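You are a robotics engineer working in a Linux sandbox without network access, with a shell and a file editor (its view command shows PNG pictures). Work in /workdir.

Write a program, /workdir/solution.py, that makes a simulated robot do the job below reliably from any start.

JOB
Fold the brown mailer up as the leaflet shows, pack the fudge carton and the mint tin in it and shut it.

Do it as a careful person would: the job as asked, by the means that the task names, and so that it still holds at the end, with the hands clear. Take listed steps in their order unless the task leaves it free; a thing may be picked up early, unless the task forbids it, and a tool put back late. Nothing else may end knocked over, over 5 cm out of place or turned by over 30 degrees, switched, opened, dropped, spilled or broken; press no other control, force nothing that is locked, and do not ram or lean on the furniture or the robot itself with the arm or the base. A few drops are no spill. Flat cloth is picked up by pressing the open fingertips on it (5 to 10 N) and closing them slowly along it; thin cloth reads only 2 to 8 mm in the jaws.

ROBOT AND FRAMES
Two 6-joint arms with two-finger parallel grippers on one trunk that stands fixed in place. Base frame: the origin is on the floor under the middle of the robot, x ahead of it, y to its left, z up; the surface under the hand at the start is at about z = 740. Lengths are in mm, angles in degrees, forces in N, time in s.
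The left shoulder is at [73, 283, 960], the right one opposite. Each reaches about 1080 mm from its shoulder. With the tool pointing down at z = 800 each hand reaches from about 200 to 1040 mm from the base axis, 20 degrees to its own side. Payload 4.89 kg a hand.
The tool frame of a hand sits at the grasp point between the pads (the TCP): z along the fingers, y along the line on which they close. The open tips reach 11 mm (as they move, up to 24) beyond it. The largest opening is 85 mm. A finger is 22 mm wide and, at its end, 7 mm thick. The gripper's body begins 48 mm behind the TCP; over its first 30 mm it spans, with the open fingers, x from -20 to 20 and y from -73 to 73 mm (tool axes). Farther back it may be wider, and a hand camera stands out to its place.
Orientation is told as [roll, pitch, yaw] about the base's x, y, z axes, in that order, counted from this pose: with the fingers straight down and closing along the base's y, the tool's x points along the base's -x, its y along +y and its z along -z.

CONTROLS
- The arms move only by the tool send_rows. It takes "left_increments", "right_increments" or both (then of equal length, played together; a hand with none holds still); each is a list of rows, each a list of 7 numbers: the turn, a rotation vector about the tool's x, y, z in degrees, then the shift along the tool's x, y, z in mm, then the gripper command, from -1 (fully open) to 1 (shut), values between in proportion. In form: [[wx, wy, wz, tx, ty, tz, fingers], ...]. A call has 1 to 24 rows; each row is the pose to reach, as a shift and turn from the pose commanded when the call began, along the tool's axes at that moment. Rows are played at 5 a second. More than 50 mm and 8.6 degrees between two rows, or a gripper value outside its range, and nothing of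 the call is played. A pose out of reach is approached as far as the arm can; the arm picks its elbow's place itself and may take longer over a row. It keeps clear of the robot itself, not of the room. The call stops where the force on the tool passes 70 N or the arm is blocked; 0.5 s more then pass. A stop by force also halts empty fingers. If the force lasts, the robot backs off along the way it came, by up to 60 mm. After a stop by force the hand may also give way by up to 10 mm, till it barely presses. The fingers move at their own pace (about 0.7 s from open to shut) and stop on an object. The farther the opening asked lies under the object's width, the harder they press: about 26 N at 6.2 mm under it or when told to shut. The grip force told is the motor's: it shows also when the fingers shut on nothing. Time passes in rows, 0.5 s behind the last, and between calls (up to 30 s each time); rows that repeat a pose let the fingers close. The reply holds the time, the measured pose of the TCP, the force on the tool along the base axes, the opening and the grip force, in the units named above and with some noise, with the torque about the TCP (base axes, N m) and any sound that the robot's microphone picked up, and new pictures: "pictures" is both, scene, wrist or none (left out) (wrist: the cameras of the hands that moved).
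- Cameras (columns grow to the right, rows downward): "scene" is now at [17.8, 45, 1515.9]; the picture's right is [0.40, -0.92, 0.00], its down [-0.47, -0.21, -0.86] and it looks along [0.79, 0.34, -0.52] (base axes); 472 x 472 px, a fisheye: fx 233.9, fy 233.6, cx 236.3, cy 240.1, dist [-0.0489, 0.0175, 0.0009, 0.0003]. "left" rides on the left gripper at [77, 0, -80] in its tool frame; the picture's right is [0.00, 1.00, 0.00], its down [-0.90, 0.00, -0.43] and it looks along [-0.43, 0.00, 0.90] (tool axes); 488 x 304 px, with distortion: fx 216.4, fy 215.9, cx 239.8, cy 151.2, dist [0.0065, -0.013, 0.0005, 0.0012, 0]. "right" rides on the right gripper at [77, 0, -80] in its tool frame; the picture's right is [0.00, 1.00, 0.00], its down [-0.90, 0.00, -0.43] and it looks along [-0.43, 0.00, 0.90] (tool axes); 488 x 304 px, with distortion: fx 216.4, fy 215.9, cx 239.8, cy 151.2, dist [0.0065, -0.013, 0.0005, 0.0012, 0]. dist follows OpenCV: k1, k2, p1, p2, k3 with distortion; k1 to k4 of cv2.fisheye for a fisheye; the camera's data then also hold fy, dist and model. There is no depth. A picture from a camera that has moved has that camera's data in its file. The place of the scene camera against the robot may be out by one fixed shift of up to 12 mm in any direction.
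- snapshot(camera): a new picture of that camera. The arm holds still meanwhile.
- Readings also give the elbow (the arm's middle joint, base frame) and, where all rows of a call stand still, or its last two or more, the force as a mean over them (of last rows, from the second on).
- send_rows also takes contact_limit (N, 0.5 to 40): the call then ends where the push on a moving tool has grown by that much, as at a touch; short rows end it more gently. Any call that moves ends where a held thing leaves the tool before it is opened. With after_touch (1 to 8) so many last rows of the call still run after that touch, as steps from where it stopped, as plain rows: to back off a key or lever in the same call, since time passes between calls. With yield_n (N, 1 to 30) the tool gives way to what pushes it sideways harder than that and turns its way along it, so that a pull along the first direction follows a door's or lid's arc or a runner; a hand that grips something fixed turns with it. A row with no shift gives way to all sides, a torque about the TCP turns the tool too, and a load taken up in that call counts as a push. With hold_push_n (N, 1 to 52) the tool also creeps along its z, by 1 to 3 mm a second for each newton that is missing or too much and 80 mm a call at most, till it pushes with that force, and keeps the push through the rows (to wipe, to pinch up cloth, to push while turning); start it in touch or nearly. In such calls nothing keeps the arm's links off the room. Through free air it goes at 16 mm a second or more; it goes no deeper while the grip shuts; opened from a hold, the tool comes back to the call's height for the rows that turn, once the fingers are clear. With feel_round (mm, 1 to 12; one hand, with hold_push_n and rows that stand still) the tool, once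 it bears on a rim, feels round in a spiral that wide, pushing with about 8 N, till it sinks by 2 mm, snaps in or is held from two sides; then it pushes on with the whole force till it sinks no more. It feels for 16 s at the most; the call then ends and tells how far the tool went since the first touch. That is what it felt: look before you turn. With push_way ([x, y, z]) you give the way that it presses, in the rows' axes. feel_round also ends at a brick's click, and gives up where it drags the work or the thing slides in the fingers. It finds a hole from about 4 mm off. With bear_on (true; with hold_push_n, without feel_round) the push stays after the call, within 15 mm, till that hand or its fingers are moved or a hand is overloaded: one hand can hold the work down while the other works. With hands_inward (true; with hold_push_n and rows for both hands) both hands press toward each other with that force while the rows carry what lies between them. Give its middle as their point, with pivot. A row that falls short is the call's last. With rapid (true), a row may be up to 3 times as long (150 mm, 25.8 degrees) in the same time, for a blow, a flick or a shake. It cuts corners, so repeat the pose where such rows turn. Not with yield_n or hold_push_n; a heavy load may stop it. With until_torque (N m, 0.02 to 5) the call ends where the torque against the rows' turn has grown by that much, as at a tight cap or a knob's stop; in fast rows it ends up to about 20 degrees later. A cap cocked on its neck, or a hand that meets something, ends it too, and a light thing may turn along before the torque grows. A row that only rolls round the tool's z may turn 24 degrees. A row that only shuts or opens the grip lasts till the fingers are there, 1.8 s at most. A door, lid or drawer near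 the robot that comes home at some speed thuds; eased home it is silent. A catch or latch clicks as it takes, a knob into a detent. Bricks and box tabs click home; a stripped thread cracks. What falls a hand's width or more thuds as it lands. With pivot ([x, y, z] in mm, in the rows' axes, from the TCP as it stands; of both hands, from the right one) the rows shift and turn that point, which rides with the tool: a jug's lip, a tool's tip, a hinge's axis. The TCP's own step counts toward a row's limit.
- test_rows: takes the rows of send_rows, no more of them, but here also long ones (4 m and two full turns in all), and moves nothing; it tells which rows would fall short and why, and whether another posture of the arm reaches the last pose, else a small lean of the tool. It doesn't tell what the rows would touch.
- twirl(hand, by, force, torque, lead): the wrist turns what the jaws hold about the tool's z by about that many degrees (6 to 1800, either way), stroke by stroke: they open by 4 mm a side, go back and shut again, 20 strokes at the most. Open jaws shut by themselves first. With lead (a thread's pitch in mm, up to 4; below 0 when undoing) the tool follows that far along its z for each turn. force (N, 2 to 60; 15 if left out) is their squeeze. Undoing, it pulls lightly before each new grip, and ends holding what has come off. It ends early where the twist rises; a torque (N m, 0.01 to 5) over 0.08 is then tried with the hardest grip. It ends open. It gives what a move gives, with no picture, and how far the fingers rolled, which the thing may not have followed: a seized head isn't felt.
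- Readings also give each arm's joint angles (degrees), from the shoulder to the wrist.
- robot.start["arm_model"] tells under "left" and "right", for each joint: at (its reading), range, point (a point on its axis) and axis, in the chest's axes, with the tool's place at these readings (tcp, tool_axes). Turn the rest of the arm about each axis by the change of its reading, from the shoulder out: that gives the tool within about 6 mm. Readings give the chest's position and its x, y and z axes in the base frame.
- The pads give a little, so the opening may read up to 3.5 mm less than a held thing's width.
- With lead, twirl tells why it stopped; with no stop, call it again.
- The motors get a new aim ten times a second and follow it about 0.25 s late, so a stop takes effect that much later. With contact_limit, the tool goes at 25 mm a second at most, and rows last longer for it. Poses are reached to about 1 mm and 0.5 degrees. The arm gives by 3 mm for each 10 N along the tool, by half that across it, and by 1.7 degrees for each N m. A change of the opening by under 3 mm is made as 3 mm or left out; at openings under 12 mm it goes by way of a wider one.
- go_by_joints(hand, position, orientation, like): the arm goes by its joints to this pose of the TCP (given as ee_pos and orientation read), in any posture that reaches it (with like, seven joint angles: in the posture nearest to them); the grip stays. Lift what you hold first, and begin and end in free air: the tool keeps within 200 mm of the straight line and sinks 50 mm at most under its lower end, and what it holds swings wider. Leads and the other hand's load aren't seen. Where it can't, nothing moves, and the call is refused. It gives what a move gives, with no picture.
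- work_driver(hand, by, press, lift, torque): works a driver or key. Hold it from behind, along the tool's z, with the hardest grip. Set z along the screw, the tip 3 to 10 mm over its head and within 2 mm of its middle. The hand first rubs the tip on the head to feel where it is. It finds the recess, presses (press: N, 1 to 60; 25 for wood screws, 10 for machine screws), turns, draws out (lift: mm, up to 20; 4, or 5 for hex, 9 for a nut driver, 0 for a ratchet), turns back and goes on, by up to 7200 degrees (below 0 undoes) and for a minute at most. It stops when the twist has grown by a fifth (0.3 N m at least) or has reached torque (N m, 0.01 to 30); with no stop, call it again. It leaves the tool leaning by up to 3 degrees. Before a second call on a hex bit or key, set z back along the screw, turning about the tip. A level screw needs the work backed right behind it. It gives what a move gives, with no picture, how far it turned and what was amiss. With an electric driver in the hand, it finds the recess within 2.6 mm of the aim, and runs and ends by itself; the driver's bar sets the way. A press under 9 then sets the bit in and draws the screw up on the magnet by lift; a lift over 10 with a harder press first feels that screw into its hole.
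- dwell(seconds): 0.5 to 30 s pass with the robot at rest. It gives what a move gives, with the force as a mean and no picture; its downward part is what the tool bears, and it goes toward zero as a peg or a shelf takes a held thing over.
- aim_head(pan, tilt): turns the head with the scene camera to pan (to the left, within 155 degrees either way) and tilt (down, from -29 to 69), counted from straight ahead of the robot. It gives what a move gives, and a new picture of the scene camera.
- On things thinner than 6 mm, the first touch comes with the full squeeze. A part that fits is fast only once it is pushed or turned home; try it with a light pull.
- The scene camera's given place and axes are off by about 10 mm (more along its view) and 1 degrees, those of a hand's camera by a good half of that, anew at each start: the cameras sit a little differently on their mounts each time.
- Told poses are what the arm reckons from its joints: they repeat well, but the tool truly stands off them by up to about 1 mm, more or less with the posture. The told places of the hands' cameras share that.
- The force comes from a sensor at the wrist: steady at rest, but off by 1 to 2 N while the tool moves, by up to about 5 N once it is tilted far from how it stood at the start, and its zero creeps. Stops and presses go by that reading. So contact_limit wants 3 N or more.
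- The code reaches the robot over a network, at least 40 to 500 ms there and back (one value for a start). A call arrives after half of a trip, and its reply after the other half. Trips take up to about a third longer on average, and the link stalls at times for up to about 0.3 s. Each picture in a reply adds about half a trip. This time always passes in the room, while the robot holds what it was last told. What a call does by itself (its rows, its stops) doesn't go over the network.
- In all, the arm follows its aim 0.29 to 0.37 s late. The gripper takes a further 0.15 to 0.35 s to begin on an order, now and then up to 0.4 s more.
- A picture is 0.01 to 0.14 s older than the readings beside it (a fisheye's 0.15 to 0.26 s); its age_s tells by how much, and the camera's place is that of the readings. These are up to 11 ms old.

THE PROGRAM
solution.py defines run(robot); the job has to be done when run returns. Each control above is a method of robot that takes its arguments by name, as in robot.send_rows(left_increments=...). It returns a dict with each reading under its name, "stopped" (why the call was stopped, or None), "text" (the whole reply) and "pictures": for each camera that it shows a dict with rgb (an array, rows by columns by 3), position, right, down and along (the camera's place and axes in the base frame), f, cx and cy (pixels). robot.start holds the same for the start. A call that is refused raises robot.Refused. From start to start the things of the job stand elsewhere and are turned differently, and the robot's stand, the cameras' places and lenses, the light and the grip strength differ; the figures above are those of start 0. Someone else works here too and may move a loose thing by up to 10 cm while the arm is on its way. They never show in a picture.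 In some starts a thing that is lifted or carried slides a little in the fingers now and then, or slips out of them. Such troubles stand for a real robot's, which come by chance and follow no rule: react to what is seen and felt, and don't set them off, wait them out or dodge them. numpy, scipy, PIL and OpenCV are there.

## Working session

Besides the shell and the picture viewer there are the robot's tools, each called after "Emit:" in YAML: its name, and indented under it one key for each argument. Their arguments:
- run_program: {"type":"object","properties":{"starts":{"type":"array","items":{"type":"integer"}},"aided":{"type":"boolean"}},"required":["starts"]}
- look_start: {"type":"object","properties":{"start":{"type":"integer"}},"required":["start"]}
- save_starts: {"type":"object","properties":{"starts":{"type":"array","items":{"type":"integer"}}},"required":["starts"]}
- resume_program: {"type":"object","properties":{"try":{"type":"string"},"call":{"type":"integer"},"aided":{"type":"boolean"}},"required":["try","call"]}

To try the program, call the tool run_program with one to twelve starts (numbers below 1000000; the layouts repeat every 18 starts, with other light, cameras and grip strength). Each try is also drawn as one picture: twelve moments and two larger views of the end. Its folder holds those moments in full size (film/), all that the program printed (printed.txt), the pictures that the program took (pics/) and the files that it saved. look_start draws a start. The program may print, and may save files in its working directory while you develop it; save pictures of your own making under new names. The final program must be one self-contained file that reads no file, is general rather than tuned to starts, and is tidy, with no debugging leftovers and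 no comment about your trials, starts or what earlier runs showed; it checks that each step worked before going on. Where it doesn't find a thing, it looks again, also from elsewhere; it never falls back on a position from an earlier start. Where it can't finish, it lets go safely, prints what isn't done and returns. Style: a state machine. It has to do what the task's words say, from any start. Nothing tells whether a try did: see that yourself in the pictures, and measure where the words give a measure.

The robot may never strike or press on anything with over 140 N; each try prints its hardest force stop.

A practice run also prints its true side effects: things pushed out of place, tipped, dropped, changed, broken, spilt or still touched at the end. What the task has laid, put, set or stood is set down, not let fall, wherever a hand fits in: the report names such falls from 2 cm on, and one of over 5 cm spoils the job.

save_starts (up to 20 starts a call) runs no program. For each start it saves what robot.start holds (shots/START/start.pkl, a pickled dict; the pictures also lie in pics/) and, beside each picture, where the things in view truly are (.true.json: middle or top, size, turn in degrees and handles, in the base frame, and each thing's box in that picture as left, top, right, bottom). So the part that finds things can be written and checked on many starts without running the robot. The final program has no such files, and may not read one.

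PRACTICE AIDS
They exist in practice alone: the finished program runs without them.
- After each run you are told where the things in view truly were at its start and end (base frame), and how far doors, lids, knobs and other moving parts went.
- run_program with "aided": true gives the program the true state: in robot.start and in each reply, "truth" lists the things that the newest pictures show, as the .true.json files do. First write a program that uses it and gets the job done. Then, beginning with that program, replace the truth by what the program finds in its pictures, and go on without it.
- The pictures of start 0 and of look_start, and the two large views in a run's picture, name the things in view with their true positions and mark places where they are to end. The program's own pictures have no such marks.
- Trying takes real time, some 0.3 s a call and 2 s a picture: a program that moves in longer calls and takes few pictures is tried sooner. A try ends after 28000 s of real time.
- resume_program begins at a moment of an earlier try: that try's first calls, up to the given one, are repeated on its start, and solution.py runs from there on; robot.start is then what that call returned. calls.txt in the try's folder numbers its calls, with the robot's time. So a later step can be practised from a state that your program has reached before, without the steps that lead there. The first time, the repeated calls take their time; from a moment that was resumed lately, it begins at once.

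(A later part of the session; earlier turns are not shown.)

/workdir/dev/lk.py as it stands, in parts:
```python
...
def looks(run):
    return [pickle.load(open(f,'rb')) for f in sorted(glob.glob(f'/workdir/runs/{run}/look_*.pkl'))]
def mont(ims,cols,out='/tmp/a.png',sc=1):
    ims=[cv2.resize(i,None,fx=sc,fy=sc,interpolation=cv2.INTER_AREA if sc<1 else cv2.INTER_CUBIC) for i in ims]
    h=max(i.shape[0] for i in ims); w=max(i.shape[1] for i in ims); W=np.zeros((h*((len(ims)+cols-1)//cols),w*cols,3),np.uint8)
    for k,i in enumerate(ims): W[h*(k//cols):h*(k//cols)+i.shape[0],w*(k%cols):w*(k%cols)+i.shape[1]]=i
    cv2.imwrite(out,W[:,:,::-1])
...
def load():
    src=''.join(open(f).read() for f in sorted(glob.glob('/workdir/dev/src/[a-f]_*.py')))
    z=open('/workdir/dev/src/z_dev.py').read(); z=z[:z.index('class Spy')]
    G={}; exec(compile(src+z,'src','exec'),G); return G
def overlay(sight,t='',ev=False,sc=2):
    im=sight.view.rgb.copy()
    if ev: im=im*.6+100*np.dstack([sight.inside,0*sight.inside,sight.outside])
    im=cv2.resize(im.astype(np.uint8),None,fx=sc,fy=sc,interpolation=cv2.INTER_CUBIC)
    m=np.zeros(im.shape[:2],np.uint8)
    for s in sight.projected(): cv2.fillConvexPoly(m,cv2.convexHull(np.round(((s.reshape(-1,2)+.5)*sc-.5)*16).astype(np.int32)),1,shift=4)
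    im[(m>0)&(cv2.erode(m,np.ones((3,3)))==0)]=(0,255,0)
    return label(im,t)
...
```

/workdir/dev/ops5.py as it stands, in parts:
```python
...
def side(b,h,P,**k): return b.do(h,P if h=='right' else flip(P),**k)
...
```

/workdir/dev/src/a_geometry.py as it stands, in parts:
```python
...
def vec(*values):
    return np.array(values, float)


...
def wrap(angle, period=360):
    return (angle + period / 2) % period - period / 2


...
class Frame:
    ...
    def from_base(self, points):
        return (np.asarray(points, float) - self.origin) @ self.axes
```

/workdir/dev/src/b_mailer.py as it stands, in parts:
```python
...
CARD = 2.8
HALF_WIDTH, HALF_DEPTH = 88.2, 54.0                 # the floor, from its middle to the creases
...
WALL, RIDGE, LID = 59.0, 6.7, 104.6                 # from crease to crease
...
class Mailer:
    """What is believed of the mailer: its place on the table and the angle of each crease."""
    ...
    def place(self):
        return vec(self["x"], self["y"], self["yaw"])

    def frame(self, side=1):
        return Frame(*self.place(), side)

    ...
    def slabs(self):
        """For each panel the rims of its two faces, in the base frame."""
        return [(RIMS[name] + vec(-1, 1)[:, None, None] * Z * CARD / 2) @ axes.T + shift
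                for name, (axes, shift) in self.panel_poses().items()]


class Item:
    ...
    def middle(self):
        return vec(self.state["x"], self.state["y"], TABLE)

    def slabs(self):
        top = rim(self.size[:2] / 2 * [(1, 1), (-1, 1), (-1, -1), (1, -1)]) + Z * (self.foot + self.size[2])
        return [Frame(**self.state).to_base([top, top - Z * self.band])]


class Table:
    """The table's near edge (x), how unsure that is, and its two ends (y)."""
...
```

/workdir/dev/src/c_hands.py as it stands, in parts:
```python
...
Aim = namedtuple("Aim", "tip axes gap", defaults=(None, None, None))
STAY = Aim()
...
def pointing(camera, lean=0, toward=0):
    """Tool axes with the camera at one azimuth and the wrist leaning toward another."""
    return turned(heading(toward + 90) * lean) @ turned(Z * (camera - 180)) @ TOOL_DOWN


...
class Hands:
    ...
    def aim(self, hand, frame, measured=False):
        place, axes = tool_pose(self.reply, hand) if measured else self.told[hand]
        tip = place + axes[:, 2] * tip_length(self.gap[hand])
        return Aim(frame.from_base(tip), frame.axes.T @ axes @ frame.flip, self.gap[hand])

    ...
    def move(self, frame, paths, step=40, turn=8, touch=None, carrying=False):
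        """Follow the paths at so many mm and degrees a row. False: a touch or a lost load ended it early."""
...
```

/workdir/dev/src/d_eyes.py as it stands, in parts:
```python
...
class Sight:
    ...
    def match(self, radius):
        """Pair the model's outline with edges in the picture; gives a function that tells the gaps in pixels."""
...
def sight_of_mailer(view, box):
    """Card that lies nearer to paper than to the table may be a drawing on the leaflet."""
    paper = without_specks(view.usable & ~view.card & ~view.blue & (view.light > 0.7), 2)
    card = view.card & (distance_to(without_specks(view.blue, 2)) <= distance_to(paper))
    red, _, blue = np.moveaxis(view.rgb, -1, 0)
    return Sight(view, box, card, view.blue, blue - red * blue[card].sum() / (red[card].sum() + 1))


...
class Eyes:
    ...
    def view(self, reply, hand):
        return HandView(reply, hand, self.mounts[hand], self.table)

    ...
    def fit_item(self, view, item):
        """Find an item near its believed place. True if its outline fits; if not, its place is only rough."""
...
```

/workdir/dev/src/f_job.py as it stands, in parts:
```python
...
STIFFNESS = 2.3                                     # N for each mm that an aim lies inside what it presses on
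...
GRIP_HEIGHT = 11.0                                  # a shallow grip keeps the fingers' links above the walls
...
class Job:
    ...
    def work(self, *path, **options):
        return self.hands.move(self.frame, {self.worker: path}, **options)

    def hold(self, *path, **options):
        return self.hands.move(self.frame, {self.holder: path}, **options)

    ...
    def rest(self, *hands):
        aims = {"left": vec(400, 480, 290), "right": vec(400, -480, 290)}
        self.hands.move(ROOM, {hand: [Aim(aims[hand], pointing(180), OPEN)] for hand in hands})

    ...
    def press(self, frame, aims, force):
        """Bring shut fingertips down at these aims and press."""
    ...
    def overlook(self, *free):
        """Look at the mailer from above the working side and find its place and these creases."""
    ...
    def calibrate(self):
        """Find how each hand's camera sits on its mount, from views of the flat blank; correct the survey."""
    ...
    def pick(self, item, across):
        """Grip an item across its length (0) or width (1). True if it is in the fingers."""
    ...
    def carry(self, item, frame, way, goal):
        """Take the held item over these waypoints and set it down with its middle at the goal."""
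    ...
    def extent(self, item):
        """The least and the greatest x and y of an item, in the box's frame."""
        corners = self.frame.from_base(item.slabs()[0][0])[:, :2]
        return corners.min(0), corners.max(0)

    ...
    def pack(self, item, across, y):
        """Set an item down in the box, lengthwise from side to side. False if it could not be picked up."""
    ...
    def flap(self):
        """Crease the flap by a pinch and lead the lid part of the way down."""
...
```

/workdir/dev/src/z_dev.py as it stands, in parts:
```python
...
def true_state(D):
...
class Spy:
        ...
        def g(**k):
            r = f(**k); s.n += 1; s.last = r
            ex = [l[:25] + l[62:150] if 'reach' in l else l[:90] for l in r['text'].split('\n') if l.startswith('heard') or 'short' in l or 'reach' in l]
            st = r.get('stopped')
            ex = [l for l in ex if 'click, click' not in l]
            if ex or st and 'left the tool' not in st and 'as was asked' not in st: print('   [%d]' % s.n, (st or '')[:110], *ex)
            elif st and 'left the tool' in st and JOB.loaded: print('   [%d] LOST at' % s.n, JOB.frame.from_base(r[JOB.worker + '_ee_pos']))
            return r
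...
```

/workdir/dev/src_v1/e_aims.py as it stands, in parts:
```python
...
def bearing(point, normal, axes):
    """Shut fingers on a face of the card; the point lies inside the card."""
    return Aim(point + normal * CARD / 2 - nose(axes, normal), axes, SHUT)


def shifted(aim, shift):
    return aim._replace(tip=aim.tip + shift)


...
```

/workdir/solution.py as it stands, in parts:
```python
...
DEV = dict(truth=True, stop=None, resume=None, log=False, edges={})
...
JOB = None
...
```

Emit:
run_program:
  starts: [9,1]
  aided: true

```text
start 9: the program ran to its end; ended at 840 s after 329 calls; force stops 0; side effects: none; picture: runs/046_start9/film.png
truly, at the start (base frame, mm): brown mailer middle [673.0, -46.0, 741.0], turned 109.0 degrees; fudge carton middle [621.0, 363.0, 749.0], turned 117.0 degrees; brown mailer inside top [669.0, -47.0, 743.0], turned 109.0 degrees; mint tin middle [639.0, -426.0, 749.0], turned -175.0 degrees; brown mailer left lid wing middle [547.0, -193.0, 741.0], turned to 0.0 degrees (shut 90.0, open 0.0); brown mailer tuck flap middle [442.0, -124.0, 741.0], turned to -0.0 degrees (shut 90.0, open 0.0); brown mailer left back ear middle [630.0, -175.0, 741.0], turned to 0.0 degrees (shut 90.0, open 0.0); brown mailer lid middle [516.0, -99.0, 741.0], turned to -0.0 degrees (shut 90.0, open 0.0); brown mailer back wall middle [593.0, -73.0, 741.0], turned to -0.0 degrees (shut 90.0, open 0.0); brown mailer right inner wall middle [614.0, 127.0, 741.0], turned to 0.0 degrees (shut 90.0, open 0.0); brown mailer right wall top middle [624.0, 97.0, 741.0], turned to 0.0 degrees (shut 90.0, open 0.0); brown mailer left outer wall middle [711.0, -158.0, 741.0], turned to -0.0 degrees (shut 90.0, open 0.0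); brown mailer left wall top middle [721.0, -189.0, 741.0], turned to 0.0 degrees (shut 90.0, open 0.0); brown mailer left inner wall middle [732.0, -219.0, 741.0], turned to 0.0 degrees (shut 90.0, open 0.0); brown mailer right back ear middle [560.0, 30.0, 741.0], turned to 0.0 degrees (shut 90.0, open 0.0); brown mailer right outer wall middle [635.0, 66.0, 741.0], turned to -0.0 degrees (shut 90.0, open 0.0)
truly, at the end (base frame, mm): brown mailer middle [603.0, 0.0, 741.0], turned -90.0 degrees; mint tin middle [584.0, 1.0, 752.0], turned 90.0 degrees
truly, parts that move: brown mailer left lid wing turns from 90 (shut) to 0 (open) degrees: 0 at the start, -0.2 to 163.7 on the way, 95.4 at the end; brown mailer tuck flap turns from 90 (shut) to 0 (open) degrees: -0 at the start, -0.9 to 108.7 on the way, 88.2 at the end; brown mailer left back ear turns from 90 (shut) to 0 (open) degrees: 0 at the start, -16.1 to 167.5 on the way, 89.5 at the end; brown mailer lid turns from 90 (shut) to 0 (open) degrees: -0 at the start, -18.8 to 91.4 on the way, 91.4 at the end; brown mailer back wall turns from 90 (shut) to 0 (open) degrees: -0 at the start, -0 to 143.5 on the way, 91.1 at the end; brown mailer right inner wall turns from 90 (shut) to 0 (open) degrees: 0 at the start, 0 to 119.4 on the way, 92.5 at the end; brown mailer right wall top turns from 90 (shut) to 0 (open) degrees: 0 at the start, 0 to 89.7 on the way, 86.8 at the end; brown mailer left outer wall turns from 90 (shut) to 0 (open) degrees: -0 at the start, -0 to 90.5 on the way, 89.5 at the end
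survey+@0   survey [17.  6.  2.] [ 438.   40. -685.  600.]
calibrate+@2   calibrate True [-0.3  0.6  0.2]
clear_table+@24 line_up+@24 drag+@27 line_up+@32 drag+@35 line_up+@40 drag+@43 line_up+@48 drag+@51 line_up+@56 front_wall+@59 back_wall+@71 turn_to_front+@86 take_hold+@92 ears+@101 hand_over+@113 ears-@118 straighten-@130 outer_wall-@136 hand_over-@148 outer_wall+@153 inner_wall+@165 hand_over+@183 inner_wall-@188 let_go-@200 pack_carton-@201 push_carton-@218 pack_tin-@230    [241] LOST at [199.9 -20.3  68.4]
  item[245] m False 0.001 moved [0. 0.] in box [200.5 -19.7] (array([-4.2, 28.8]), 77.9, 0)
pack_tin+@245   item[250] m True 0.001 moved [  4.5 -27.5] in box [228.2 -16.2] (array([0.2, 1.2]), -0.0, 0)
hold_side-@263 turn_wing-@269 plough_wing-@275 hold_side+@284 turn_wing+@290 plough_wing+@296 flap+@303 shut+@312 END call 328 t 839.6
  T[329] end d[-0.4  0.8] -0.3 t0 m[ -1.5 -18.2  12. ] -0

start 1: the program ran to its end; ended at 666 s after 310 calls; force stops 0; side effects: none; picture: runs/046_start1/film.png
truly, at the start (base frame, mm): brown mailer middle [737.0, 100.0, 741.0], turned 29.0 degrees; fudge carton middle [878.0, 389.0, 749.0], turned 101.0 degrees; brown mailer inside top [735.0, 104.0, 743.0], turned 29.0 degrees; mint tin middle [937.0, -173.0, 749.0], turned -156.0 degrees; brown mailer left front ear middle [682.0, -24.0, 741.0], turned to -0.0 degrees (shut 90.0, open 0.0); brown mailer left inner wall middle [577.0, 11.0, 741.0], turned to 0.0 degrees (shut 90.0, open 0.0); brown mailer left wall top middle [605.0, 27.0, 741.0], turned to -0.0 degrees (shut 90.0, open 0.0); brown mailer left outer wall middle [634.0, 43.0, 741.0], turned to -0.0 degrees (shut 90.0, open 0.0); brown mailer tuck flap middle [618.0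, 313.0, 741.0], turned to -0.0 degrees (shut 90.0, open 0.0); brown mailer front wall middle [777.0, 28.0, 741.0], turned to 0.0 degrees (shut 90.0, open 0.0); brown mailer lid middle [656.0, 245.0, 741.0], turned to -0.0 degrees (shut 90.0, open 0.0); brown mailer left lid wing middle [570.0, 198.0, 741.0], turned to 0.0 degrees (shut 90.0, open 0.0); brown mailer right lid wing middle [742.0, 293.0, 741.0], turned to 0.0 degrees (shut 90.0, open 0.0); brown mailer back wall middle [696.0, 174.0, 741.0], turned to -0.0 degrees (shut 90.0, open 0.0); brown mailer left back ear middle [602.0, 119.0, 741.0], turned to 0.0 degrees (shut 90.0, open 0.0); brown mailer right back ear middle [792.0, 225.0, 741.0], turned to 0.0 degrees (shut 90.0, open 0.0)
truly, at the end (base frame, mm): brown mailer middle [669.0, -3.0, 741.0], turned -90.0 degrees; fudge carton middle [662.0, -3.0, 752.0], turned 90.0 degrees; brown mailer inside top [673.0, -3.0, 743.0], turned -90.0 degrees; mint tin middle [734.0, -376.0, 749.0], turned 180.0 degrees; brown mailer tuck flap middle [740.0, -3.0, 930.0], turned to -0.8 degrees (shut 90.0, open 0.0); brown mailer lid middle [730.0, -3.0, 853.0], turned to -6.3 degrees (shut 90.0, open 0.0); brown mailer right lid wing middle [731.0, -101.0, 853.0], turned to 0.1 degrees (shut 90.0, open 0.0); brown mailer left lid wing middle [730.0, 96.0, 853.0], turned to 0.1 degrees (shut 90.0, open 0.0); brown mailer right wall top middle [670.0, -88.0, 800.0], turned to 91.3 degrees (shut 90.0, open 0.0); brown mailer left wall top middle [669.0, 82.0, 801.0], turned to 87.9 degrees (shut 90.0, open 0.0); brown mailer front wall middle [616.0, -3.0, 771.0], turned to 90.7 degrees (shut 90.0, open 0.0); brown mailer back wall middle [724.0, -3.0, 771.0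], turned to 89.4 degrees (shut 90.0, open 0.0); brown mailer right inner wall middle [670.0, -84.0, 771.0], turned to 88.0 degrees (shut 90.0, open 0.0); brown mailer left inner wall middle [669.0, 78.0, 772.0], turned to 91.4 degrees (shut 90.0, open 0.0); brown mailer right outer wall middle [670.0, -91.0, 771.0], turned to 89.5 degrees (shut 90.0, open 0.0); brown mailer left outer wall middle [669.0, 86.0, 771.0], turned to 89.5 degrees (shut 90.0, open 0.0)
truly, parts that move: brown mailer left front ear turns from 90 (shut) to 0 (open) degrees: -0 at the start, -0 to 159.7 on the way, 89.5 at the end; brown mailer left inner wall turns from 90 (shut) to 0 (open) degrees: 0 at the start, 0 to 118.8 on the way, 91.4 at the end; brown mailer left wall top turns from 90 (shut) to 0 (open) degrees: -0 at the start, -0 to 89.4 on the way, 87.9 at the end; brown mailer left outer wall turns from 90 (shut) to 0 (open) degrees: -0 at the start, -0 to 90.6 on the way, 89.5 at the end; brown mailer tuck flap turns from 90 (shut) to 0 (open) degrees: -0 at the start, -0.9 to -0 on the way, -0.8 at the end; brown mailer front wall turns from 90 (shut) to 0 (open) degrees: 0 at the start, 0 to 124 on the way, 90.7 at the end; brown mailer lid turns from 90 (shut) to 0 (open) degrees: -0 at the start, -17.4 to 0.7 on the way, -6.3 at the end; brown mailer left lid wing turns from 90 (shut) to 0 (open) degrees: 0 at the start, 0 to 0.1 on the way, 0.1 at the end
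survey+@0   survey [ 8.  -5.  -0.4] [ 573.   40. -535.  715.]
calibrate+@2   calibrate True [-1.6 -1.  -0.2]
clear_table+@24   item[26] f True 0.001 moved [17.7 17. ] in box [-264.2  181.2] (array([-0.1, -3. ]), -0.6, 0)
  item[28] f True 0.001 moved [-2.   0.3] in box [-262.6  182.5] (array([-2.1, -2.7]), -0.8, 0)
clear_table-@38 clear_table+@48 clear_table+@62 line_up+@62 drag-@65 line_up-@70 drag-@73 line_up-@78 front_wall-@81 back_wall-@93 turn_to_front-@108 take_hold-@114 ears-@123 hand_over-@135 ears+@140 straighten+@152 outer_wall+@158 hand_over+@170   fit[175] True 0.000 156 x=659(-2.7) y=-2(-2.0) ya=-91(-0.0) ba=78(-0.8) li=-5(+0.7)
outer_wall-@175 inner_wall-@187 hand_over-@205 inner_wall+@210   fit[222] True 0.001 114 x=655(-2.5) y=-3(-1.0) ya=-90(+0.1) li=-2(+3.1) RO=92
let_go+@222 pack_carton+@223   item[241] f True 0.002 moved [-2.2 -0.2] in box [ 0.1 -6.5] (array([-3.3, -1.1]), 2.4, 0)
pack_carton-@241   item[258] f True 0.009 moved [-2.   0.2] in box [ 0.5 -8.6] (array([-3.6, -1.1]), 1.7, 0)
pack_carton-@258   item[265] f True 0.002 moved [-2.8  1.6] in box [ 0.7 -9.2] (array([-3.2, -0.9]), 0.2, 0)
pack_carton-@268   item[273] f True 0.002 moved [ 2.5 -2. ] in box [-1.3 -7.2] (array([-0.7, -2.9]), -0.8, 0)
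  item[275] f True 0.001 moved [-2.2  1.7] in box [ 0.4 -9.4] (array([-3. , -1.2]), -0.6, 0)
pack_carton-@278   item[285] f True 0.001 moved [-2.6  0.2] in box [ 0.3 -9.3] (array([-3.2, -1.1]), -0.4, 0)
pack_carton-@288   item[295] f True 0.001 moved [-2.5  1.6] in box [ 0.7 -9.3] (array([-3., -1.]), -0.2, 0)
pack_carton-@298 Not done: the step 'pack_carton' and those after it (it was tried 6 times).
END call 309 t 666.1
  T[310] end d[2.2 0.5] -0.6 t0 li=-6 RR=91 LR=88 fr=91 ba=89 RI=88 LI=91 RO=90 LO=90 f[-2.3 -6.5 12. ] -1
```

```bash
cd /workdir/dev && cat ../runs/046_start1/fits.txt | cut -c1-150 | grep -v "pinch" | head -36; cat > tc2.py <<'E'
from lk import *; import sys
globals().update(load())
for run in sys.argv[1:]:
    L=looks(run); l=[l for l in L if l['kind']=='calibrate'][0]; S=true_state(l['truth'])
    e=Eyes(); e.table=Table(0,0,0); vars(e.table).update(l['table']); box=Mailer(0,0,0); box.state.update(l['before'])
    views=[e.view(*r) for r in l['replies']]; e.calibrate(views,box); sights=[sight_of_mailer(v,box) for v in views]
    print(run,[vec(*m.values()) for m in e.mounts.values()],box.place()-vec(S['x'],S['y'],S['yaw']))
    print([(len(g),round(float(g.mean()),2),round(float(g.std()),2)) for g in (s.match(3)() for s in sights)])
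    mont([overlay(s) for s in sights],4,sc=.45)
E
python3 tc2.py 046_start9 046_start1
```

```text
  item[26] f True 0.001 moved [17.7 17. ] in box [-264.2  181.2] (array([-0.1, -3. ]), -0.6, 0)
  item[28] f True 0.001 moved [-2.   0.3] in box [-262.6  182.5] (array([-2.1, -2.7]), -0.8, 0)
  item[37] f True 0.001 moved [-0.1 -2.6] in box [-175.   318.4] (array([ 0.2, -2.6]), -0.0, 0)
  item[40] m True 0.002 moved [ 10.4 -15.7] in box [  42.9 -334. ] (array([-1.4,  1.2]), -0.6, 0)
  item[47] m True 0.001 moved [-0.3  0.1] in box [ -53.1 -280.4] (array([-2.4,  0.3]), -0.2, 0)
  item[50] m True 0.001 moved [0.3 0. ] in box [ -52.8 -280.5] (array([-2.1,  0.3]), -0.1, 0)
  item[52] m True 0.001 moved [0.1 0. ] in box [ -52.8 -280.5] (array([-2. ,  0.3]), -0.2, 0)
  item[61] m True 0.001 moved [-0.8 -0.1] in box [-233.6 -412.7] (array([-1.5,  0.9]), -0.5, 0)
[65] line_up True 0.002 251 x=735.6(-1.4) y=99.2(-0.8) ya=29.0(-0.3) | 
[73] line_up True 0.003 272 x=719.0(-1.0) y=31.2(-0.8) ya=14.3(-0.2) | 
[81] line_up True 0.003 281 x=706.1(-1.9) y=-39.1(-1.1) ya=1.1(-0.0) | 
[84] front_wall True 0.004 98 x=707.0(-1.0) y=-39.2(-1.2) ya=1.3(+0.2) | 
[98] wait back_wall F[ 4.7  0.3 19. ]
[105] wait back_wall F[ 0.5 11.4  5.6]
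[112] wait turn_to_front F[-1.5  0.1 -1.4]
[118] take_hold True 0.000 138 x=663.3(-1.7) y=-2.4(-1.4) ya=-90.5(+0.0) fr=70.7(+0.9) ba=72.9(+0.0) li=-4.7(+0.5) | 
[123] take_hold True 0.000 122 x=661.3(-1.7) y=-2.8(-1.8) ya=-90.3(+0.2) ba=72.6(-0.4) li=-4.4(+0.8) | fr=88
[127] wait ears F[ 0.   1.  -0.6]
[132] wait ears F[ 0.8 -0.3 -0.4]
[135] ears True 0.000 153 x=661.4(-1.6) y=-2.8(-1.8) ya=-90.3(+0.2) ba=68.2(-0.6) li=-4.1(+1.2) LFE=92.3(-1.0) LBE=92.3(-3.0) | fr=88
[140] hand_over True 0.000 121 x=660.9(-1.1) y=-1.6(-0.6) ya=-90.3(-0.3) ba=68.8(-0.5) li=-3.9(+1.4) | fr=88 LFE=93 LBE=95
[144] wait ears F[-0.   1.3  0.2]
[149] wait ears F[-0.1 -0.5  0.3]
[152] ears True 0.000 150 x=661.0(-1.0) y=-1.6(-0.6) ya=-90.3(-0.3) ba=67.0(-0.3) li=-4.4(+0.9) RFE=92.1(-0.2) RBE=91.8(-3.8) | fr=88 LFE=93 LBE=95
[158] straighten True 0.000 143 x=661.0(-1.0) y=-1.5(-0.5) ya=-90.3(-0.3) ba=80.1(-0.7) li=-4.0(+1.4) | fr=88 LFE=93 LBE=95 RFE=92 RBE=89
[165] wait outer_wall F[-0.8 -0.1  2.5]
[170] outer_wall True 0.000 181 x=660.7(-1.3) y=-0.1(-0.1) ya=-90.7(-0.2) ba=79.2(-0.6) li=-4.7(+0.7) RO=48.5 RR=44.3 | fr=87 LFE=93 LBE=95 RFE=92 RI=
[175] hand_over True 0.000 156 x=659.3(-2.7) y=-2.0(-2.0) ya=-90.6(-0.0) ba=77.9(-0.8) li=-4.7(+0.7) | fr=87 RFE=92 RO=50 RI=21 RR=38 RBE=91 LFE=93 LB
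[182] wait outer_wall F[-0.6 -0.5  3.8]
[187] outer_wall True 0.000 205 x=657.5(-1.5) y=-3.1(-1.1) ya=-90.5(+0.1) ba=77.7(-0.4) li=-4.9(+0.5) LO=49.3 LR=43.1 | fr=88 RFE=92 RO=50 RI=21 RR=38
[205] inner_wall True 0.000 113 x=656.8(-2.2) y=-3.4(-1.4) ya=-90.8(-0.2) li=-4.8(+0.5) LO=89.6 | fr=90 RFE=92 RO=49 RBE=91 RI=21 RR=38 ba=88 LFE=90 L
[210] hand_over True 0.000 151 x=655.9(-2.1) y=-1.8(+0.2) ya=-90.7(-0.1) ba=89.0(+1.0) li=-4.5(+0.8) | fr=90 LFE=90 LI=91 LR=88 LO=90 LBE=90 RI=21 RFE
[222] inner_wall True 0.001 114 x=655.5(-2.5) y=-3.0(-1.0) ya=-90.4(+0.1) li=-2.1(+3.1) RO=92.0 | fr=90 LFE=90 LI=91 LR=88 LO=90 LBE=90 ba=89 RFE=90 R
[226] pack_carton True 0.000 162 x=655.8(-1.2) y=-3.7(-1.7) ya=-90.6(-0.0) li=-3.8(+1.4) | LR=88 LI=91 LO=90 LFE=90 LBE=90 fr=90 ba=90 RR=91
  item[228] f True 0.001 moved [ 0.2 -0.1] in box [466.8  72.5] (array([ 0.4, -2.8]), -0.2, 0)
  item[230] f True 0.001 moved [0.4 0.3] in box [467.   72.9] (array([ 0.8, -2.5]), 0.1, 0)
046_start9 [array([ 1.7,  8.2, -7.8,  0. ,  0.2, -0.3]), array([-2.8, -0.9,  6.7, -0.3,  0.2, -0.3])] [-0.3  0.6  0.2]
[(197, 0.01, 0.62), (181, 0.02, 0.71), (137, 0.03, 0.79), (190, -0.01, 0.61), (125, -0.28, 0.64), (161, -0.13, 0.55), (179, 0.08, 0.76), (150, 0.03, 0.69), (156, -0.03, 0.59), (149, -0.12, 0.86)]
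046_start1 [array([-2.1,  5.6,  4. , -0.2,  0.8, -0.1]), array([ 6. , -2.6,  5.6, -0.2,  0.1, -0.2])] [-1.6 -1.  -0.2]
[(131, -0.18, 0.72), (161, 0.09, 0.55), (107, -0.07, 0.69), (128, -0.12, 0.6), (84, -0.2, 1.11), (141, -0.13, 0.6), (144, 0.36, 0.54), (110, 0.17, 0.71), (138, 0.01, 0.7), (105, -0.49, 0.95)]
```

View /tmp/a.png

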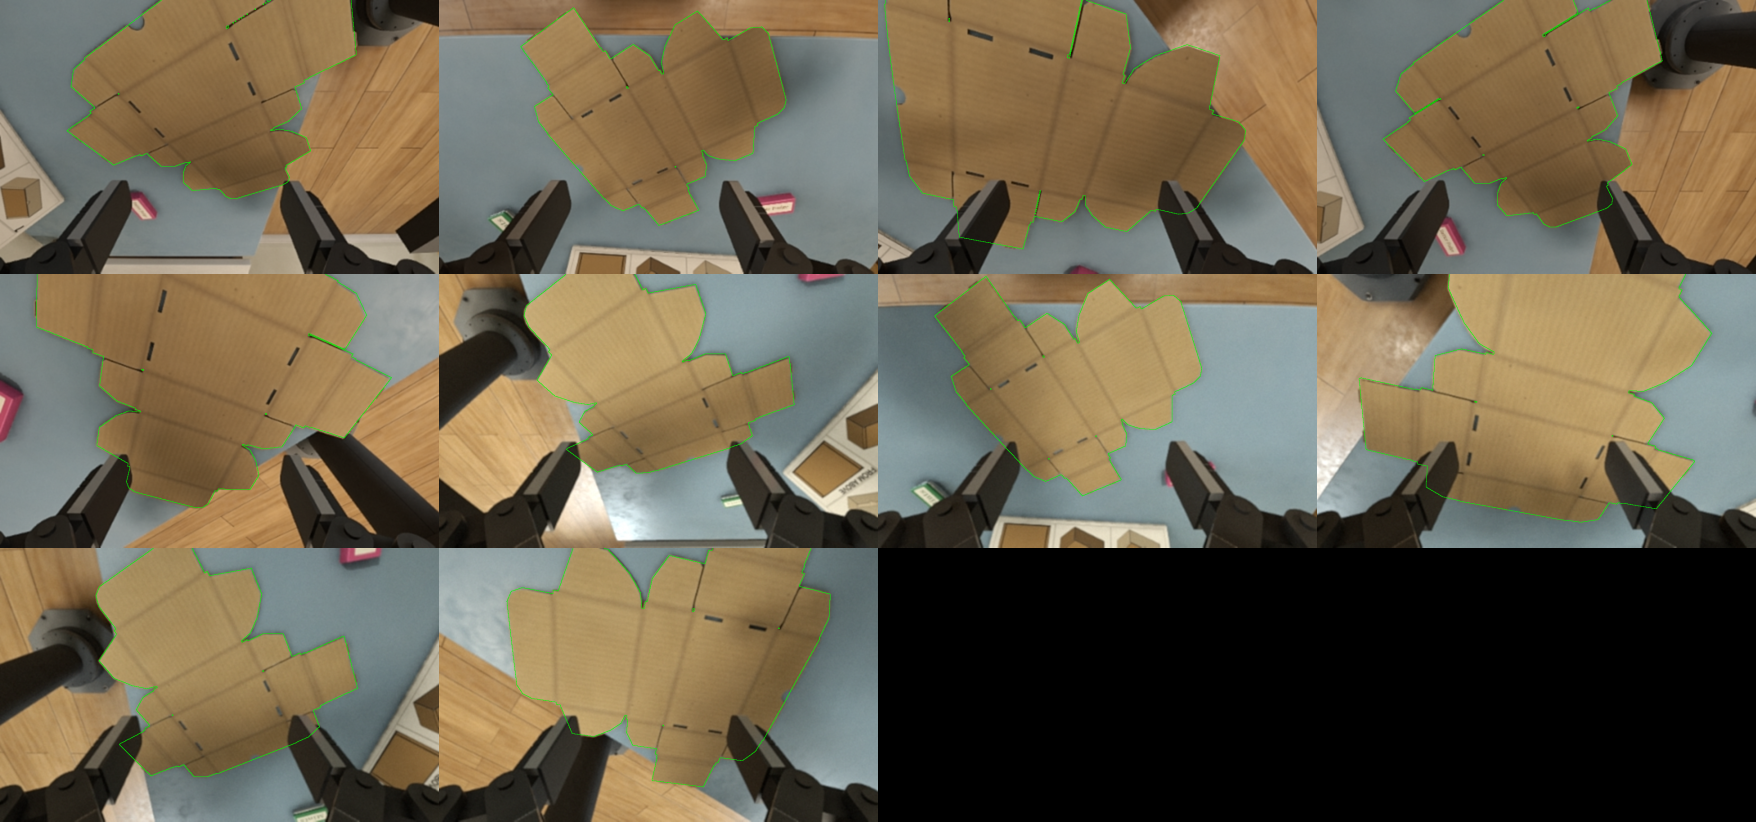

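```bash
cd /workdir/dev && cat > ed.py <<'E'
class Ed:
    def __init__(s,n): s.p='/workdir/dev/src/'+{'a':'a_geometry','b':'b_mailer','c':'c_hands','d':'d_eyes','e':'e_aims','f':'f_job','z':'z_dev'}[n]+'.py'; s.s=open(s.p).read()
    def sub(s,a,b,n=1):
        assert s.s.count(a)>=1,a
        assert n!=1 or s.s.count(a)==1,('many',a)
        s.s=s.s.replace(a,b); return s
    def between(s,a,b,new):
        i=s.s.index(a); j=s.s.index(b,i); s.s=s.s[:i]+new+s.s[j:]; return s
    def __enter__(s): return s
    def __exit__(s,t,*a):
        if t is None: open(s.p,'w').write(s.s)
E
python3 - <<'E'
from ed import Ed
with Ed('f') as e:
    e.between('    def extent(self','    # Pictures 6 and 7','''    def pack(self):
        """Set the next item down in the box, lengthwise from side to side."""
        item, across, y, *_ = self.to_pack[0]
        self.side = 1 if item.state["y"] < self.box["y"] else -1
        self.rest(self.holder)
        self.overlook("lid")
        if not self.pick(item, across):
            return "pack"
        axes = pointing(0 if across else -90)
        start = self.frame.from_base(item.middle())
        beside = [Aim((200, -20, GRIP_HEIGHT + 14), axes)] if start[0] > 200 or start[1] > HALF_DEPTH else []
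        rise = Aim(vec(*(beside[0].tip if beside else start)[:2], 88))
        self.carry(item, self.frame, [*beside, rise, Aim((0, y, 88), axes)], Aim(vec(0, y, CARD), axes))
        return "check_item"

    def check_item(self):
        """The item has to lie in the box and leave room for the next item, the wings and the flap."""
        berth = self.to_pack[0]
        item = berth.item
        self.overlook("lid")
        item.foot = CARD
        seen = self.eyes.fit_item(*self.views(self.worker), item)
        if (np.abs(self.frame.from_base(item.middle())[:2]) > (HALF_WIDTH, HALF_DEPTH)).any():
            item.foot = 0
        if not (seen and item.foot):
            return "pack"
        outline = self.frame.from_base(item.slabs()[0][0])
        if np.abs(outline[:, 0]).max() > 71 or outline[:, 1].min() < berth.front:
            return "slide" if abs(wrap(item.state["yaw"] - self.box["yaw"], 180)) < 25 else "pack"
        self.to_pack.pop(0)
        self.rest(self.worker)
        if self.to_pack:
            return "pack"
        self.side = -1
        return "hold_side"

    def slide(self):
        """Slide the item to its place under a fingertip, while the other hand holds the box down."""
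        def fingertip(x, y):
            lean = np.interp(y, (-30, 30), (0, 22))
            return bearing(vec(x, y, CARD / 2 + berth.item.size[2]), Z, pointing(-90, lean, -90))

        berth = self.to_pack[0]
        first, last = fingertip(*self.frame.from_base(berth.item.middle())[:2]), fingertip(0, berth.slide_to)
        pin = bearing(vec(-85, 0, CARD / 2 + WALL), Z, pointing(180, 40, 180))
        self.hands.move(self.frame, {self.holder: [shifted(pin, vec(-80, 0, 80)), shifted(pin, Z * 30)],
                                     self.worker: [shifted(first, vec(0, -15, 110)), shifted(first, Z * 70)]})
        self.press(self.frame, {self.holder: pin}, 12)
        if self.press(self.frame, {self.worker: first}, 7):
            self.work(shifted(last, -Z * 7 / STIFFNESS), STAY, step=5)
        here = self.hands.aim(self.worker, self.frame)
        self.work(shifted(here, Z * 15), shifted(here, vec(0, -30, 120)), step=25)
        self.hold(shifted(pin, Z * 20), shifted(pin, vec(-100, 0, 80)))
        self.rest(self.holder)
        return "check_item"

''')
    e.sub('return "pack_carton"','return "pack"')
    e.sub('''        self.box = None
''','''        self.to_pack = [Berth(self.carton, 1, 0, 37, 6), Berth(self.tin, 0, -19, -16, -48)]
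        self.box = None
''')
    e.sub('''

def hand_of(side):''','''
# How an item is packed: across which of its sizes it is gripped, at which y of the box it is set down, to
# which y a fingertip slides it, and behind which y all of it has to end.
Berth = namedtuple("Berth", "item across set_at slide_to front")


def hand_of(side):''')
    e.sub('"drag": 16}','"drag": 16, "pack": 10, "check_item": 14}')
with Ed('z') as e:
    e.sub("for k, v in vars(self).items() if k not in ('robot',)}","for k, v in {**vars(self), 'to_pack': len(self.to_pack)}.items() if k not in ('robot',)}")
    e.sub("""            if k in ('hands', 'eyes'): vars""","""            if k == 'to_pack': JOB.to_pack = JOB.to_pack[2 - x:]
            elif k in ('hands', 'eyes', 'carton', 'tin'): vars""")
    e.sub("        JOB.tries.clear()","        JOB.tries.clear(); state = DEV.get('state', state)")
E
./bd truth=False log=True resume=046_start1:241 state=check_item "trace=('slide',)"; sed -n 238,244p ../runs/046_start1/calls.txt | cut -c1-100
```

```text
resume /workdir/runs/046_start1/state_241.pkl ('pack_carton', 241)
238 565.9 s send_rows
239 567.4 s send_rows
240 567.4 s snapshot
241 567.6 s snapshot
242 568.6 s send_rows
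243 569.7 s send_rows
244 569.8 s snapshot
```

Emit:
resume_program:
  try: "046_start1"
  call: 241
  aided: true

```text
start 1: the program ran to its end; ended at 944 s after 214 calls; force stops 0; side effects: none; picture: runs/047_start1/film.png
truly, at the start (base frame, mm): brown mailer middle [737.0, 100.0, 741.0], turned 29.0 degrees; fudge carton middle [878.0, 389.0, 749.0], turned 101.0 degrees; brown mailer inside top [735.0, 104.0, 743.0], turned 29.0 degrees; mint tin middle [937.0, -173.0, 749.0], turned -156.0 degrees; brown mailer left front ear middle [682.0, -24.0, 741.0], turned to -0.0 degrees (shut 90.0, open 0.0); brown mailer left inner wall middle [577.0, 11.0, 741.0], turned to 0.0 degrees (shut 90.0, open 0.0); brown mailer left wall top middle [605.0, 27.0, 741.0], turned to -0.0 degrees (shut 90.0, open 0.0); brown mailer left outer wall middle [634.0, 43.0, 741.0], turned to -0.0 degrees (shut 90.0, open 0.0); brown mailer tuck flap middle [618.0, 313.0, 741.0], turned to -0.0 degrees (shut 90.0, open 0.0); brown mailer front wall middle [777.0, 28.0, 741.0], turned to 0.0 degrees (shut 90.0, open 0.0); brown mailer lid middle [656.0, 245.0, 741.0], turned to -0.0 degrees (shut 90.0, open 0.0); brown mailer left lid wing middle [570.0, 198.0, 741.0], turned to 0.0 degrees (shut 90.0, open 0.0); brown mailer right lid wing middle [742.0, 293.0, 741.0], turned to 0.0 degrees (shut 90.0, open 0.0); brown mailer back wall middle [696.0, 174.0, 741.0], turned to -0.0 degrees (shut 90.0, open 0.0); brown mailer left back ear middle [602.0, 119.0, 741.0], turned to 0.0 degrees (shut 90.0, open 0.0); brown mailer right back ear middle [792.0, 225.0, 741.0], turned to 0.0 degrees (shut 90.0, open 0.0)
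truly, at the end (base frame, mm): brown mailer middle [664.0, 0.0, 741.0], turned -90.0 degrees; brown mailer inside top [668.0, 0.0, 743.0], turned -90.0 degrees; mint tin middle [647.0, -1.0, 752.0], turned 89.0 degrees
truly, parts that move: brown mailer left front ear turns from 90 (shut) to 0 (open) degrees: -0 at the start, -0 to 159.7 on the way, 89.5 at the end; brown mailer left inner wall turns from 90 (shut) to 0 (open) degrees: 0 at the start, 0 to 118.8 on the way, 93 at the end; brown mailer left wall top turns from 90 (shut) to 0 (open) degrees: -0 at the start, -0 to 89.4 on the way, 86.2 at the end; brown mailer left outer wall turns from 90 (shut) to 0 (open) degrees: -0 at the start, -0 to 90.6 on the way, 89.5 at the end; brown mailer tuck flap turns from 90 (shut) to 0 (open) degrees: -0 at the start, -0.9 to 108.5 on the way, 88.2 at the end; brown mailer front wall turns from 90 (shut) to 0 (open) degrees: 0 at the start, 0 to 124 on the way, 89.2 at the end; brown mailer lid turns from 90 (shut) to 0 (open) degrees: -0 at the start, -18.5 to 91.4 on the way, 91.3 at the end; brown mailer left lid wing turns from 90 (shut) to 0 (open) degrees: 0 at the start, 0 to 163.4 on the way, 95 at the end
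m[383] m True 0.003 moved [-0.3  1. ] in box [  0.6 -18.8] (array([-0.6,  1. ]), -0.4, 0)
hold_side-@384   fit[386] True 0.000 163 x=672(-0.7) y=-1(-1.2) ya=-95(+0.2) li=-5(+1.4)
  H[389] pinch L[200.4 -20.3 190.1] e[ 0.4 -0.3  0.1] F[-0.6  1.  -0.4] g85.1 R[-84.8 -21.8  39.9] e[ 0.2  0.2 -0.1] F[ 0.1 -0.2  0.1] g9.7
turn_wing-@390   H[393] pinch L[ 99.3  60.6 120.5] e[0.3 0.2 0.3] F[ 0.7  1.3 -0.5] g2.9 R[-84.9 -21.4  39.9] e[ 0.1  0.6 -0.1] F[-0.7 -1.4 -0.4] g9.7
plough_wing-@396   H[400] wait L[ 53.7  55.1 115. ] e[0.8 0.5 0.4] F[2.2 0.6 0.1] g11.6 R[-85.2 -21.4  39.9] e[-0.2  0.6 -0.1] F[-1.5 -1.2  0.1] g9.7
  T[401] wait d[-1.   1.8] -0.5 t1 LW=163 RR=91 RFE=90 RI=89 RO=90 RBE=90 li=-4 LR=88 fr=90 LBE=90 f[ 4.  32.8 13. ] -2 m[  2.  -16.2  13. ] -1
  fit[404] True 0.001 167 li=-2(+2.7) LW=93
hold_side+@406   fit[408] True 0.001 149 x=664(-0.6) y=-1(-1.0) ya=-91(-0.1) li=-2(+3.1)
  H[411] pinch L[-85.3 -21.3  40.5] e[-0.3  0.7  0.5] F[ 0.3  0.  -0.2] g9.7 R[200.2 -20.6 190.3] e[ 0.2 -0.6  0.3] F[-0.9  0.1  0. ] g84.7
turn_wing+@412   H[415] pinch L[-84.5 -20.7  40.4] e[0.5 1.3 0.4] F[ 0.2  1.3 -0.8] g9.7 R[ 99.3  57.5 120. ] e[ 0.3 -0.1 -0.3] F[-1.2 -0.2 -0.3] g2.9
plough_wing+@418   H[422] wait L[-85.1 -21.2  40.3] e[-0.1  0.8  0.3] F[-1.8 -0.4 -0.3] g9.7 R[ 53.2  51.6 114.4] e[ 0.4 -0.5 -0.2] F[2.3 0.3 0.3] g11.2
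  T[423] wait d[-1.  -0.2] 0.0 t0 RW=164 LR=88 LFE=90 LI=93 LO=90 LBE=90 LW=95 RR=90 fr=90 RI=89 f[ 2.  30.8 12. ] -2 m[  1.  -18.2  13. ] -1
  fit[426] True 0.001 190 li=-1(+3.5) RW=93(-3.2)
flap+@426   H[428] pinch L[-84.8 -21.1  40.3] e[0.2 0.9 0.3] F[-0.4 -0.2 -0.9] g9.7 R[ 20.8  58.9 188.8] e[ 0.   0.  -0.2] F[-0.3  0.6  0.8] g2.9
  H[433] wait L[-220.   -20.   170.7] e[0.  0.  0.7] F[ 0.7 -0.2 -1.9] g40.5 R[ 20.3 -47.4 137. ] e[-0.5 -0.8  1.6] F[-4.5 -0.1  3.3] g3.2
  T[434] wait d[-1.   1.8] 0.0 t0 fl=32 li=45 RW=96 fr=90 RR=90 LW=95 RI=90 RO=90 LR=86 ba=91 LI=93 LO=90 f[ 2.  31.8 12. ] -1 m[  1.  -17.2  12. ] -1
shut+@437   fit[440] True 0.004 270 x=667(-1.4) y=-0(-1.5) ya=-90(-0.1) li=25(+1.9) fl=48(-1.7)
  H[447] wait L[ 0.  66.8 47.7] e[ 0.   0.3 -0.3] F[0.1 0.4 0. ] g0.0 R[  0.3 -52.7  55. ] e[0.3 0.1 1.2] F[-0.1 -0.9  5. ] g70.5
  T[448] wait d[-0.5 -2.6] 0.1 t0 fr=89 fl=88 ba=91 li=91 RW=96 RR=90 RI=90 LFE=90 LW=95 LR=86 RO=90 LI=93 f[ 1.5 29.4 12. ] -1 m[  0.5 -19.6  12. ] -1
  fit[453] True 0.001 216 x=663(-0.6) y=-2(-1.8) ya=-90(+0.1) li=94(+2.2)
END call 454 t 943.8
  T[455] end d[-1.8  0.6] -0.1 t0 m[ -0.8 -16.4  12. ] -1
```

```bash
cd /workdir && head -42 runs/047_start1/printed.txt | cut -c1-210 | grep -v "^  T\[.*\]  *d" | head -30; grep "^  T" runs/047_start1/printed.txt | head -12 | sed 's/ [a-zA-Z]*=[-0-9]*//g'
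```

```text
check_item-@241   fit[243] True 0.000 162 x=661(-1.3) y=-4(-2.2) ya=-91(+0.4) li=-6(+0.7)
  item[244] f True 0.002 moved [0.1 0.3] in box [ 0.4 -6.9] (array([-3.2, -0.8]), 2.3, 0)
slide-@244   H[245] True L[ 1.  -1.4 91.4] e[ 0.6 -0.5 -0.2] F[ 0.3 -0.   1.2] g0.0 R[-76.7  -0.   98.1] e[ 0.5 -0.   1.1] F[ 1.4  0.3 -0.6] g0.0
  H[247] True L[ 0.6 -1.5 91.4] e[ 0.2 -0.6 -0.2] F[0.  0.3 0.7] g0.0 R[-76.5  -0.3  75.1] e[ 0.6 -0.3  0. ] F[ 1.6 -0.1 -0.4] g0.0
  H[249] True L[ 0.8 -1.7 91.7] e[ 0.4 -0.8  0.1] F[-0.4  0.4  1. ] g0.0 R[-77.5   0.8  68.1] e[-0.3  0.8  6.3] F[ 0.2 -3.7 13.4] g0.0
  H[250] press L[ 0.8 -1.7 91.7] e[ 0.4 -0.8  0.1] F[-0.4  0.4  1. ] g0.0 R[-77.5   0.8  68.1] e[-0.3  0.8  6.3] F[ 0.2 -3.7 13.4] g0.0
  H[251] True L[ 0.9 -1.3 29.3] e[ 0.5 -0.4 -0.3] F[-0.4  0.9  1.4] g0.0 R[-77.5   0.8  68.1] e[-0.3  0.8  6.3] F[-0.1 -3.5 13.3] g0.0
  H[253] True L[ 0.6 -1.3 21.9] e[ 0.3 -0.4  3.3] F[ 1.6 -2.   7.2] g0.0 R[-78.    0.9  67.2] e[-0.9  0.9  5.4] F[-1.6 -1.8 10.1] g0.0
  H[254] press L[ 0.6 -1.3 21.9] e[ 0.3 -0.4  3.3] F[ 1.6 -2.   7.2] g0.0 R[-78.    0.9  67.2] e[-0.9  0.9  5.4] F[-1.6 -1.8 10.1] g0.0
  H[255] True L[-0.1 43.5 24.2] e[-0.1 -1.2  3.7] F[ 1.  -4.4  9.5] g0.0 R[-78.    1.8  66.9] e[-0.9  1.8  5.1] F[-0.3  0.9  9.6] g0.0
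  H[257] True L[  0.6  14.5 140.3] e[ 0.6 -0.2 -0.2] F[ 0.7 -0.1  0.1] g0.0 R[-78.    1.7  66.8] e[-0.9  1.7  5. ] F[-0.6  0.1 10.6] g0.0
  H[259] True L[  0.1  14.8 140.3] e[ 0.1  0.1 -0.2] F[ 0.8 -0.5 -0.1] g0.0 R[-177.1   -0.   147.7] e[ 0.  -0.   0.6] F[ 0.3 -0.2 -0.5] g0.0
  H[261] True L[  0.4  14.7 140.3] e[ 0.4  0.  -0.2] F[ 0.5 -0.  -0.2] g0.0
check_item-@262   fit[264] True 0.000 161 x=664(-1.6) y=-3(-2.5) ya=-92(+0.6) li=-5(+1.0)
  item[265] f True 0.002 moved [37.5 -3.6] in box [-2.9 27. ] (array([-1.7, -2.4]), 1.4, 0)
slide-@265   H[266] True L[-2.4 34.5 93.4] e[ 0.5 -0.1  0. ] F[1.3 0.  1.8] g0.0 R[-76.5   0.7  97.5] e[0.6 0.7 0.5] F[-0.1  0.4  0.1] g0.0
  H[268] True L[-2.7 34.5 93.6] e[ 0.2 -0.1  0.2] F[1.4 0.1 1.6] g0.0 R[-77.    0.2  75.2] e[0.1 0.2 0.2] F[ 0.7 -0.3 -0.5] g0.0
  H[270] True L[-2.6 34.2 93.9] e[ 0.3 -0.4  0.5] F[ 1.2 -0.1  1.6] g0.0 R[-77.2   0.5  68.2] e[-0.1  0.5  6.4] F[-0.2 -3.4 14.6] g0.0
  H[271] press L[-2.6 34.2 93.9] e[ 0.3 -0.4  0.5] F[ 1.2 -0.1  1.6] g0.0 R[-77.2   0.5  68.2] e[-0.1  0.5  6.4] F[-0.2 -3.4 14.6] g0.0
  H[272] True L[-3.  33.6 32.1] e[-0.1 -1.   0.7] F[ 1.1 -0.   2.4] g0.0 R[-77.2   0.5  68.2] e[-0.1  0.5  6.4] F[-0.2 -3.1 14.3] g0.0
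  H[274] True L[-2.9 35.3 24.4] e[0.  0.7 4. ] F[ 1.2 -0.2  6.5] g0.0 R[-77.2   0.4  68.2] e[-0.1  0.4  6.4] F[-0.4 -2.4 14.1] g0.0
  H[275] press L[-2.9 35.3 24.4] e[0.  0.7 4. ] F[ 1.2 -0.2  6.5] g0.0 R[-77.2   0.4  68.2] e[-0.1  0.4  6.4] F[-0.4 -2.4 14.1] g0.0
  H[276] True L[-0.8 44.  24.4] e[-0.8 -0.7  3.9] F[-0.2 -5.4  8.1] g0.0 R[-77.5   1.   67.3] e[-0.4  1.   5.5] F[-0.3  0.1 10.9] g0.0
  H[278] True L[ -0.4  14.8 140.1] e[-0.4  0.1 -0.4] F[-0.1  0.5 -1.4] g0.0 R[-78.    1.1  67.2] e[-0.9  1.1  5.4] F[-1.2  0.4 12. ] g0.0
  H[280] True L[ -0.7  15.1 139.9] e[-0.7  0.4 -0.6] F[-0.1  0.2 -1.2] g0.0 R[-177.3    0.4  147.3] e[-0.2  0.4  0.3] F[-0.1  0.1  0.5] g0.0
  T[246]  d[2.3 1.3] -0.4 t0 f[-1.2 -3.7 12. ] -0
  T[248]  d[2.3 1.3] -0.4 t0 f[-1.2 -3.7 12. ] -0
  T[250]  d[2.3 1.3] 0.1 t0 f[-1.2 -3.7 12. ] -0
  T[252]  d[2.3 1.3] 0.1 t0 f[-1.2 -3.7 12. ] -0
  T[254]  d[2.3 1.3] 0.1 t0 f[-1.2 -3.7 12. ] -0
  T[256]  d[3.3 5.3] -1.8 t0 f[ 0.4 32.3 12. ] -9
  T[258]  d[3.3 5.3] -1.8 t0 f[ 0.4 32.3 12. ] -9
  T[260]  d[3.3 5.3] -2.1 t0 f[ 0.4 32.3 12. ] -9
  T[262]  d[3.3 5.3] -2.1 t0 f[ 0.4 32.3 12. ] -9
  T[267]  d[2.6 1.5] -0.6 t0 f[ 0.4 28.6 12. ] -8
  T[269]  d[2.6 1.5] -0.6 t0 f[ 0.4 28.6 12. ] -8
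  T[271]  d[2.6 1.5] -0.6 t0 f[ 0.4 28.6 12. ] -8
```

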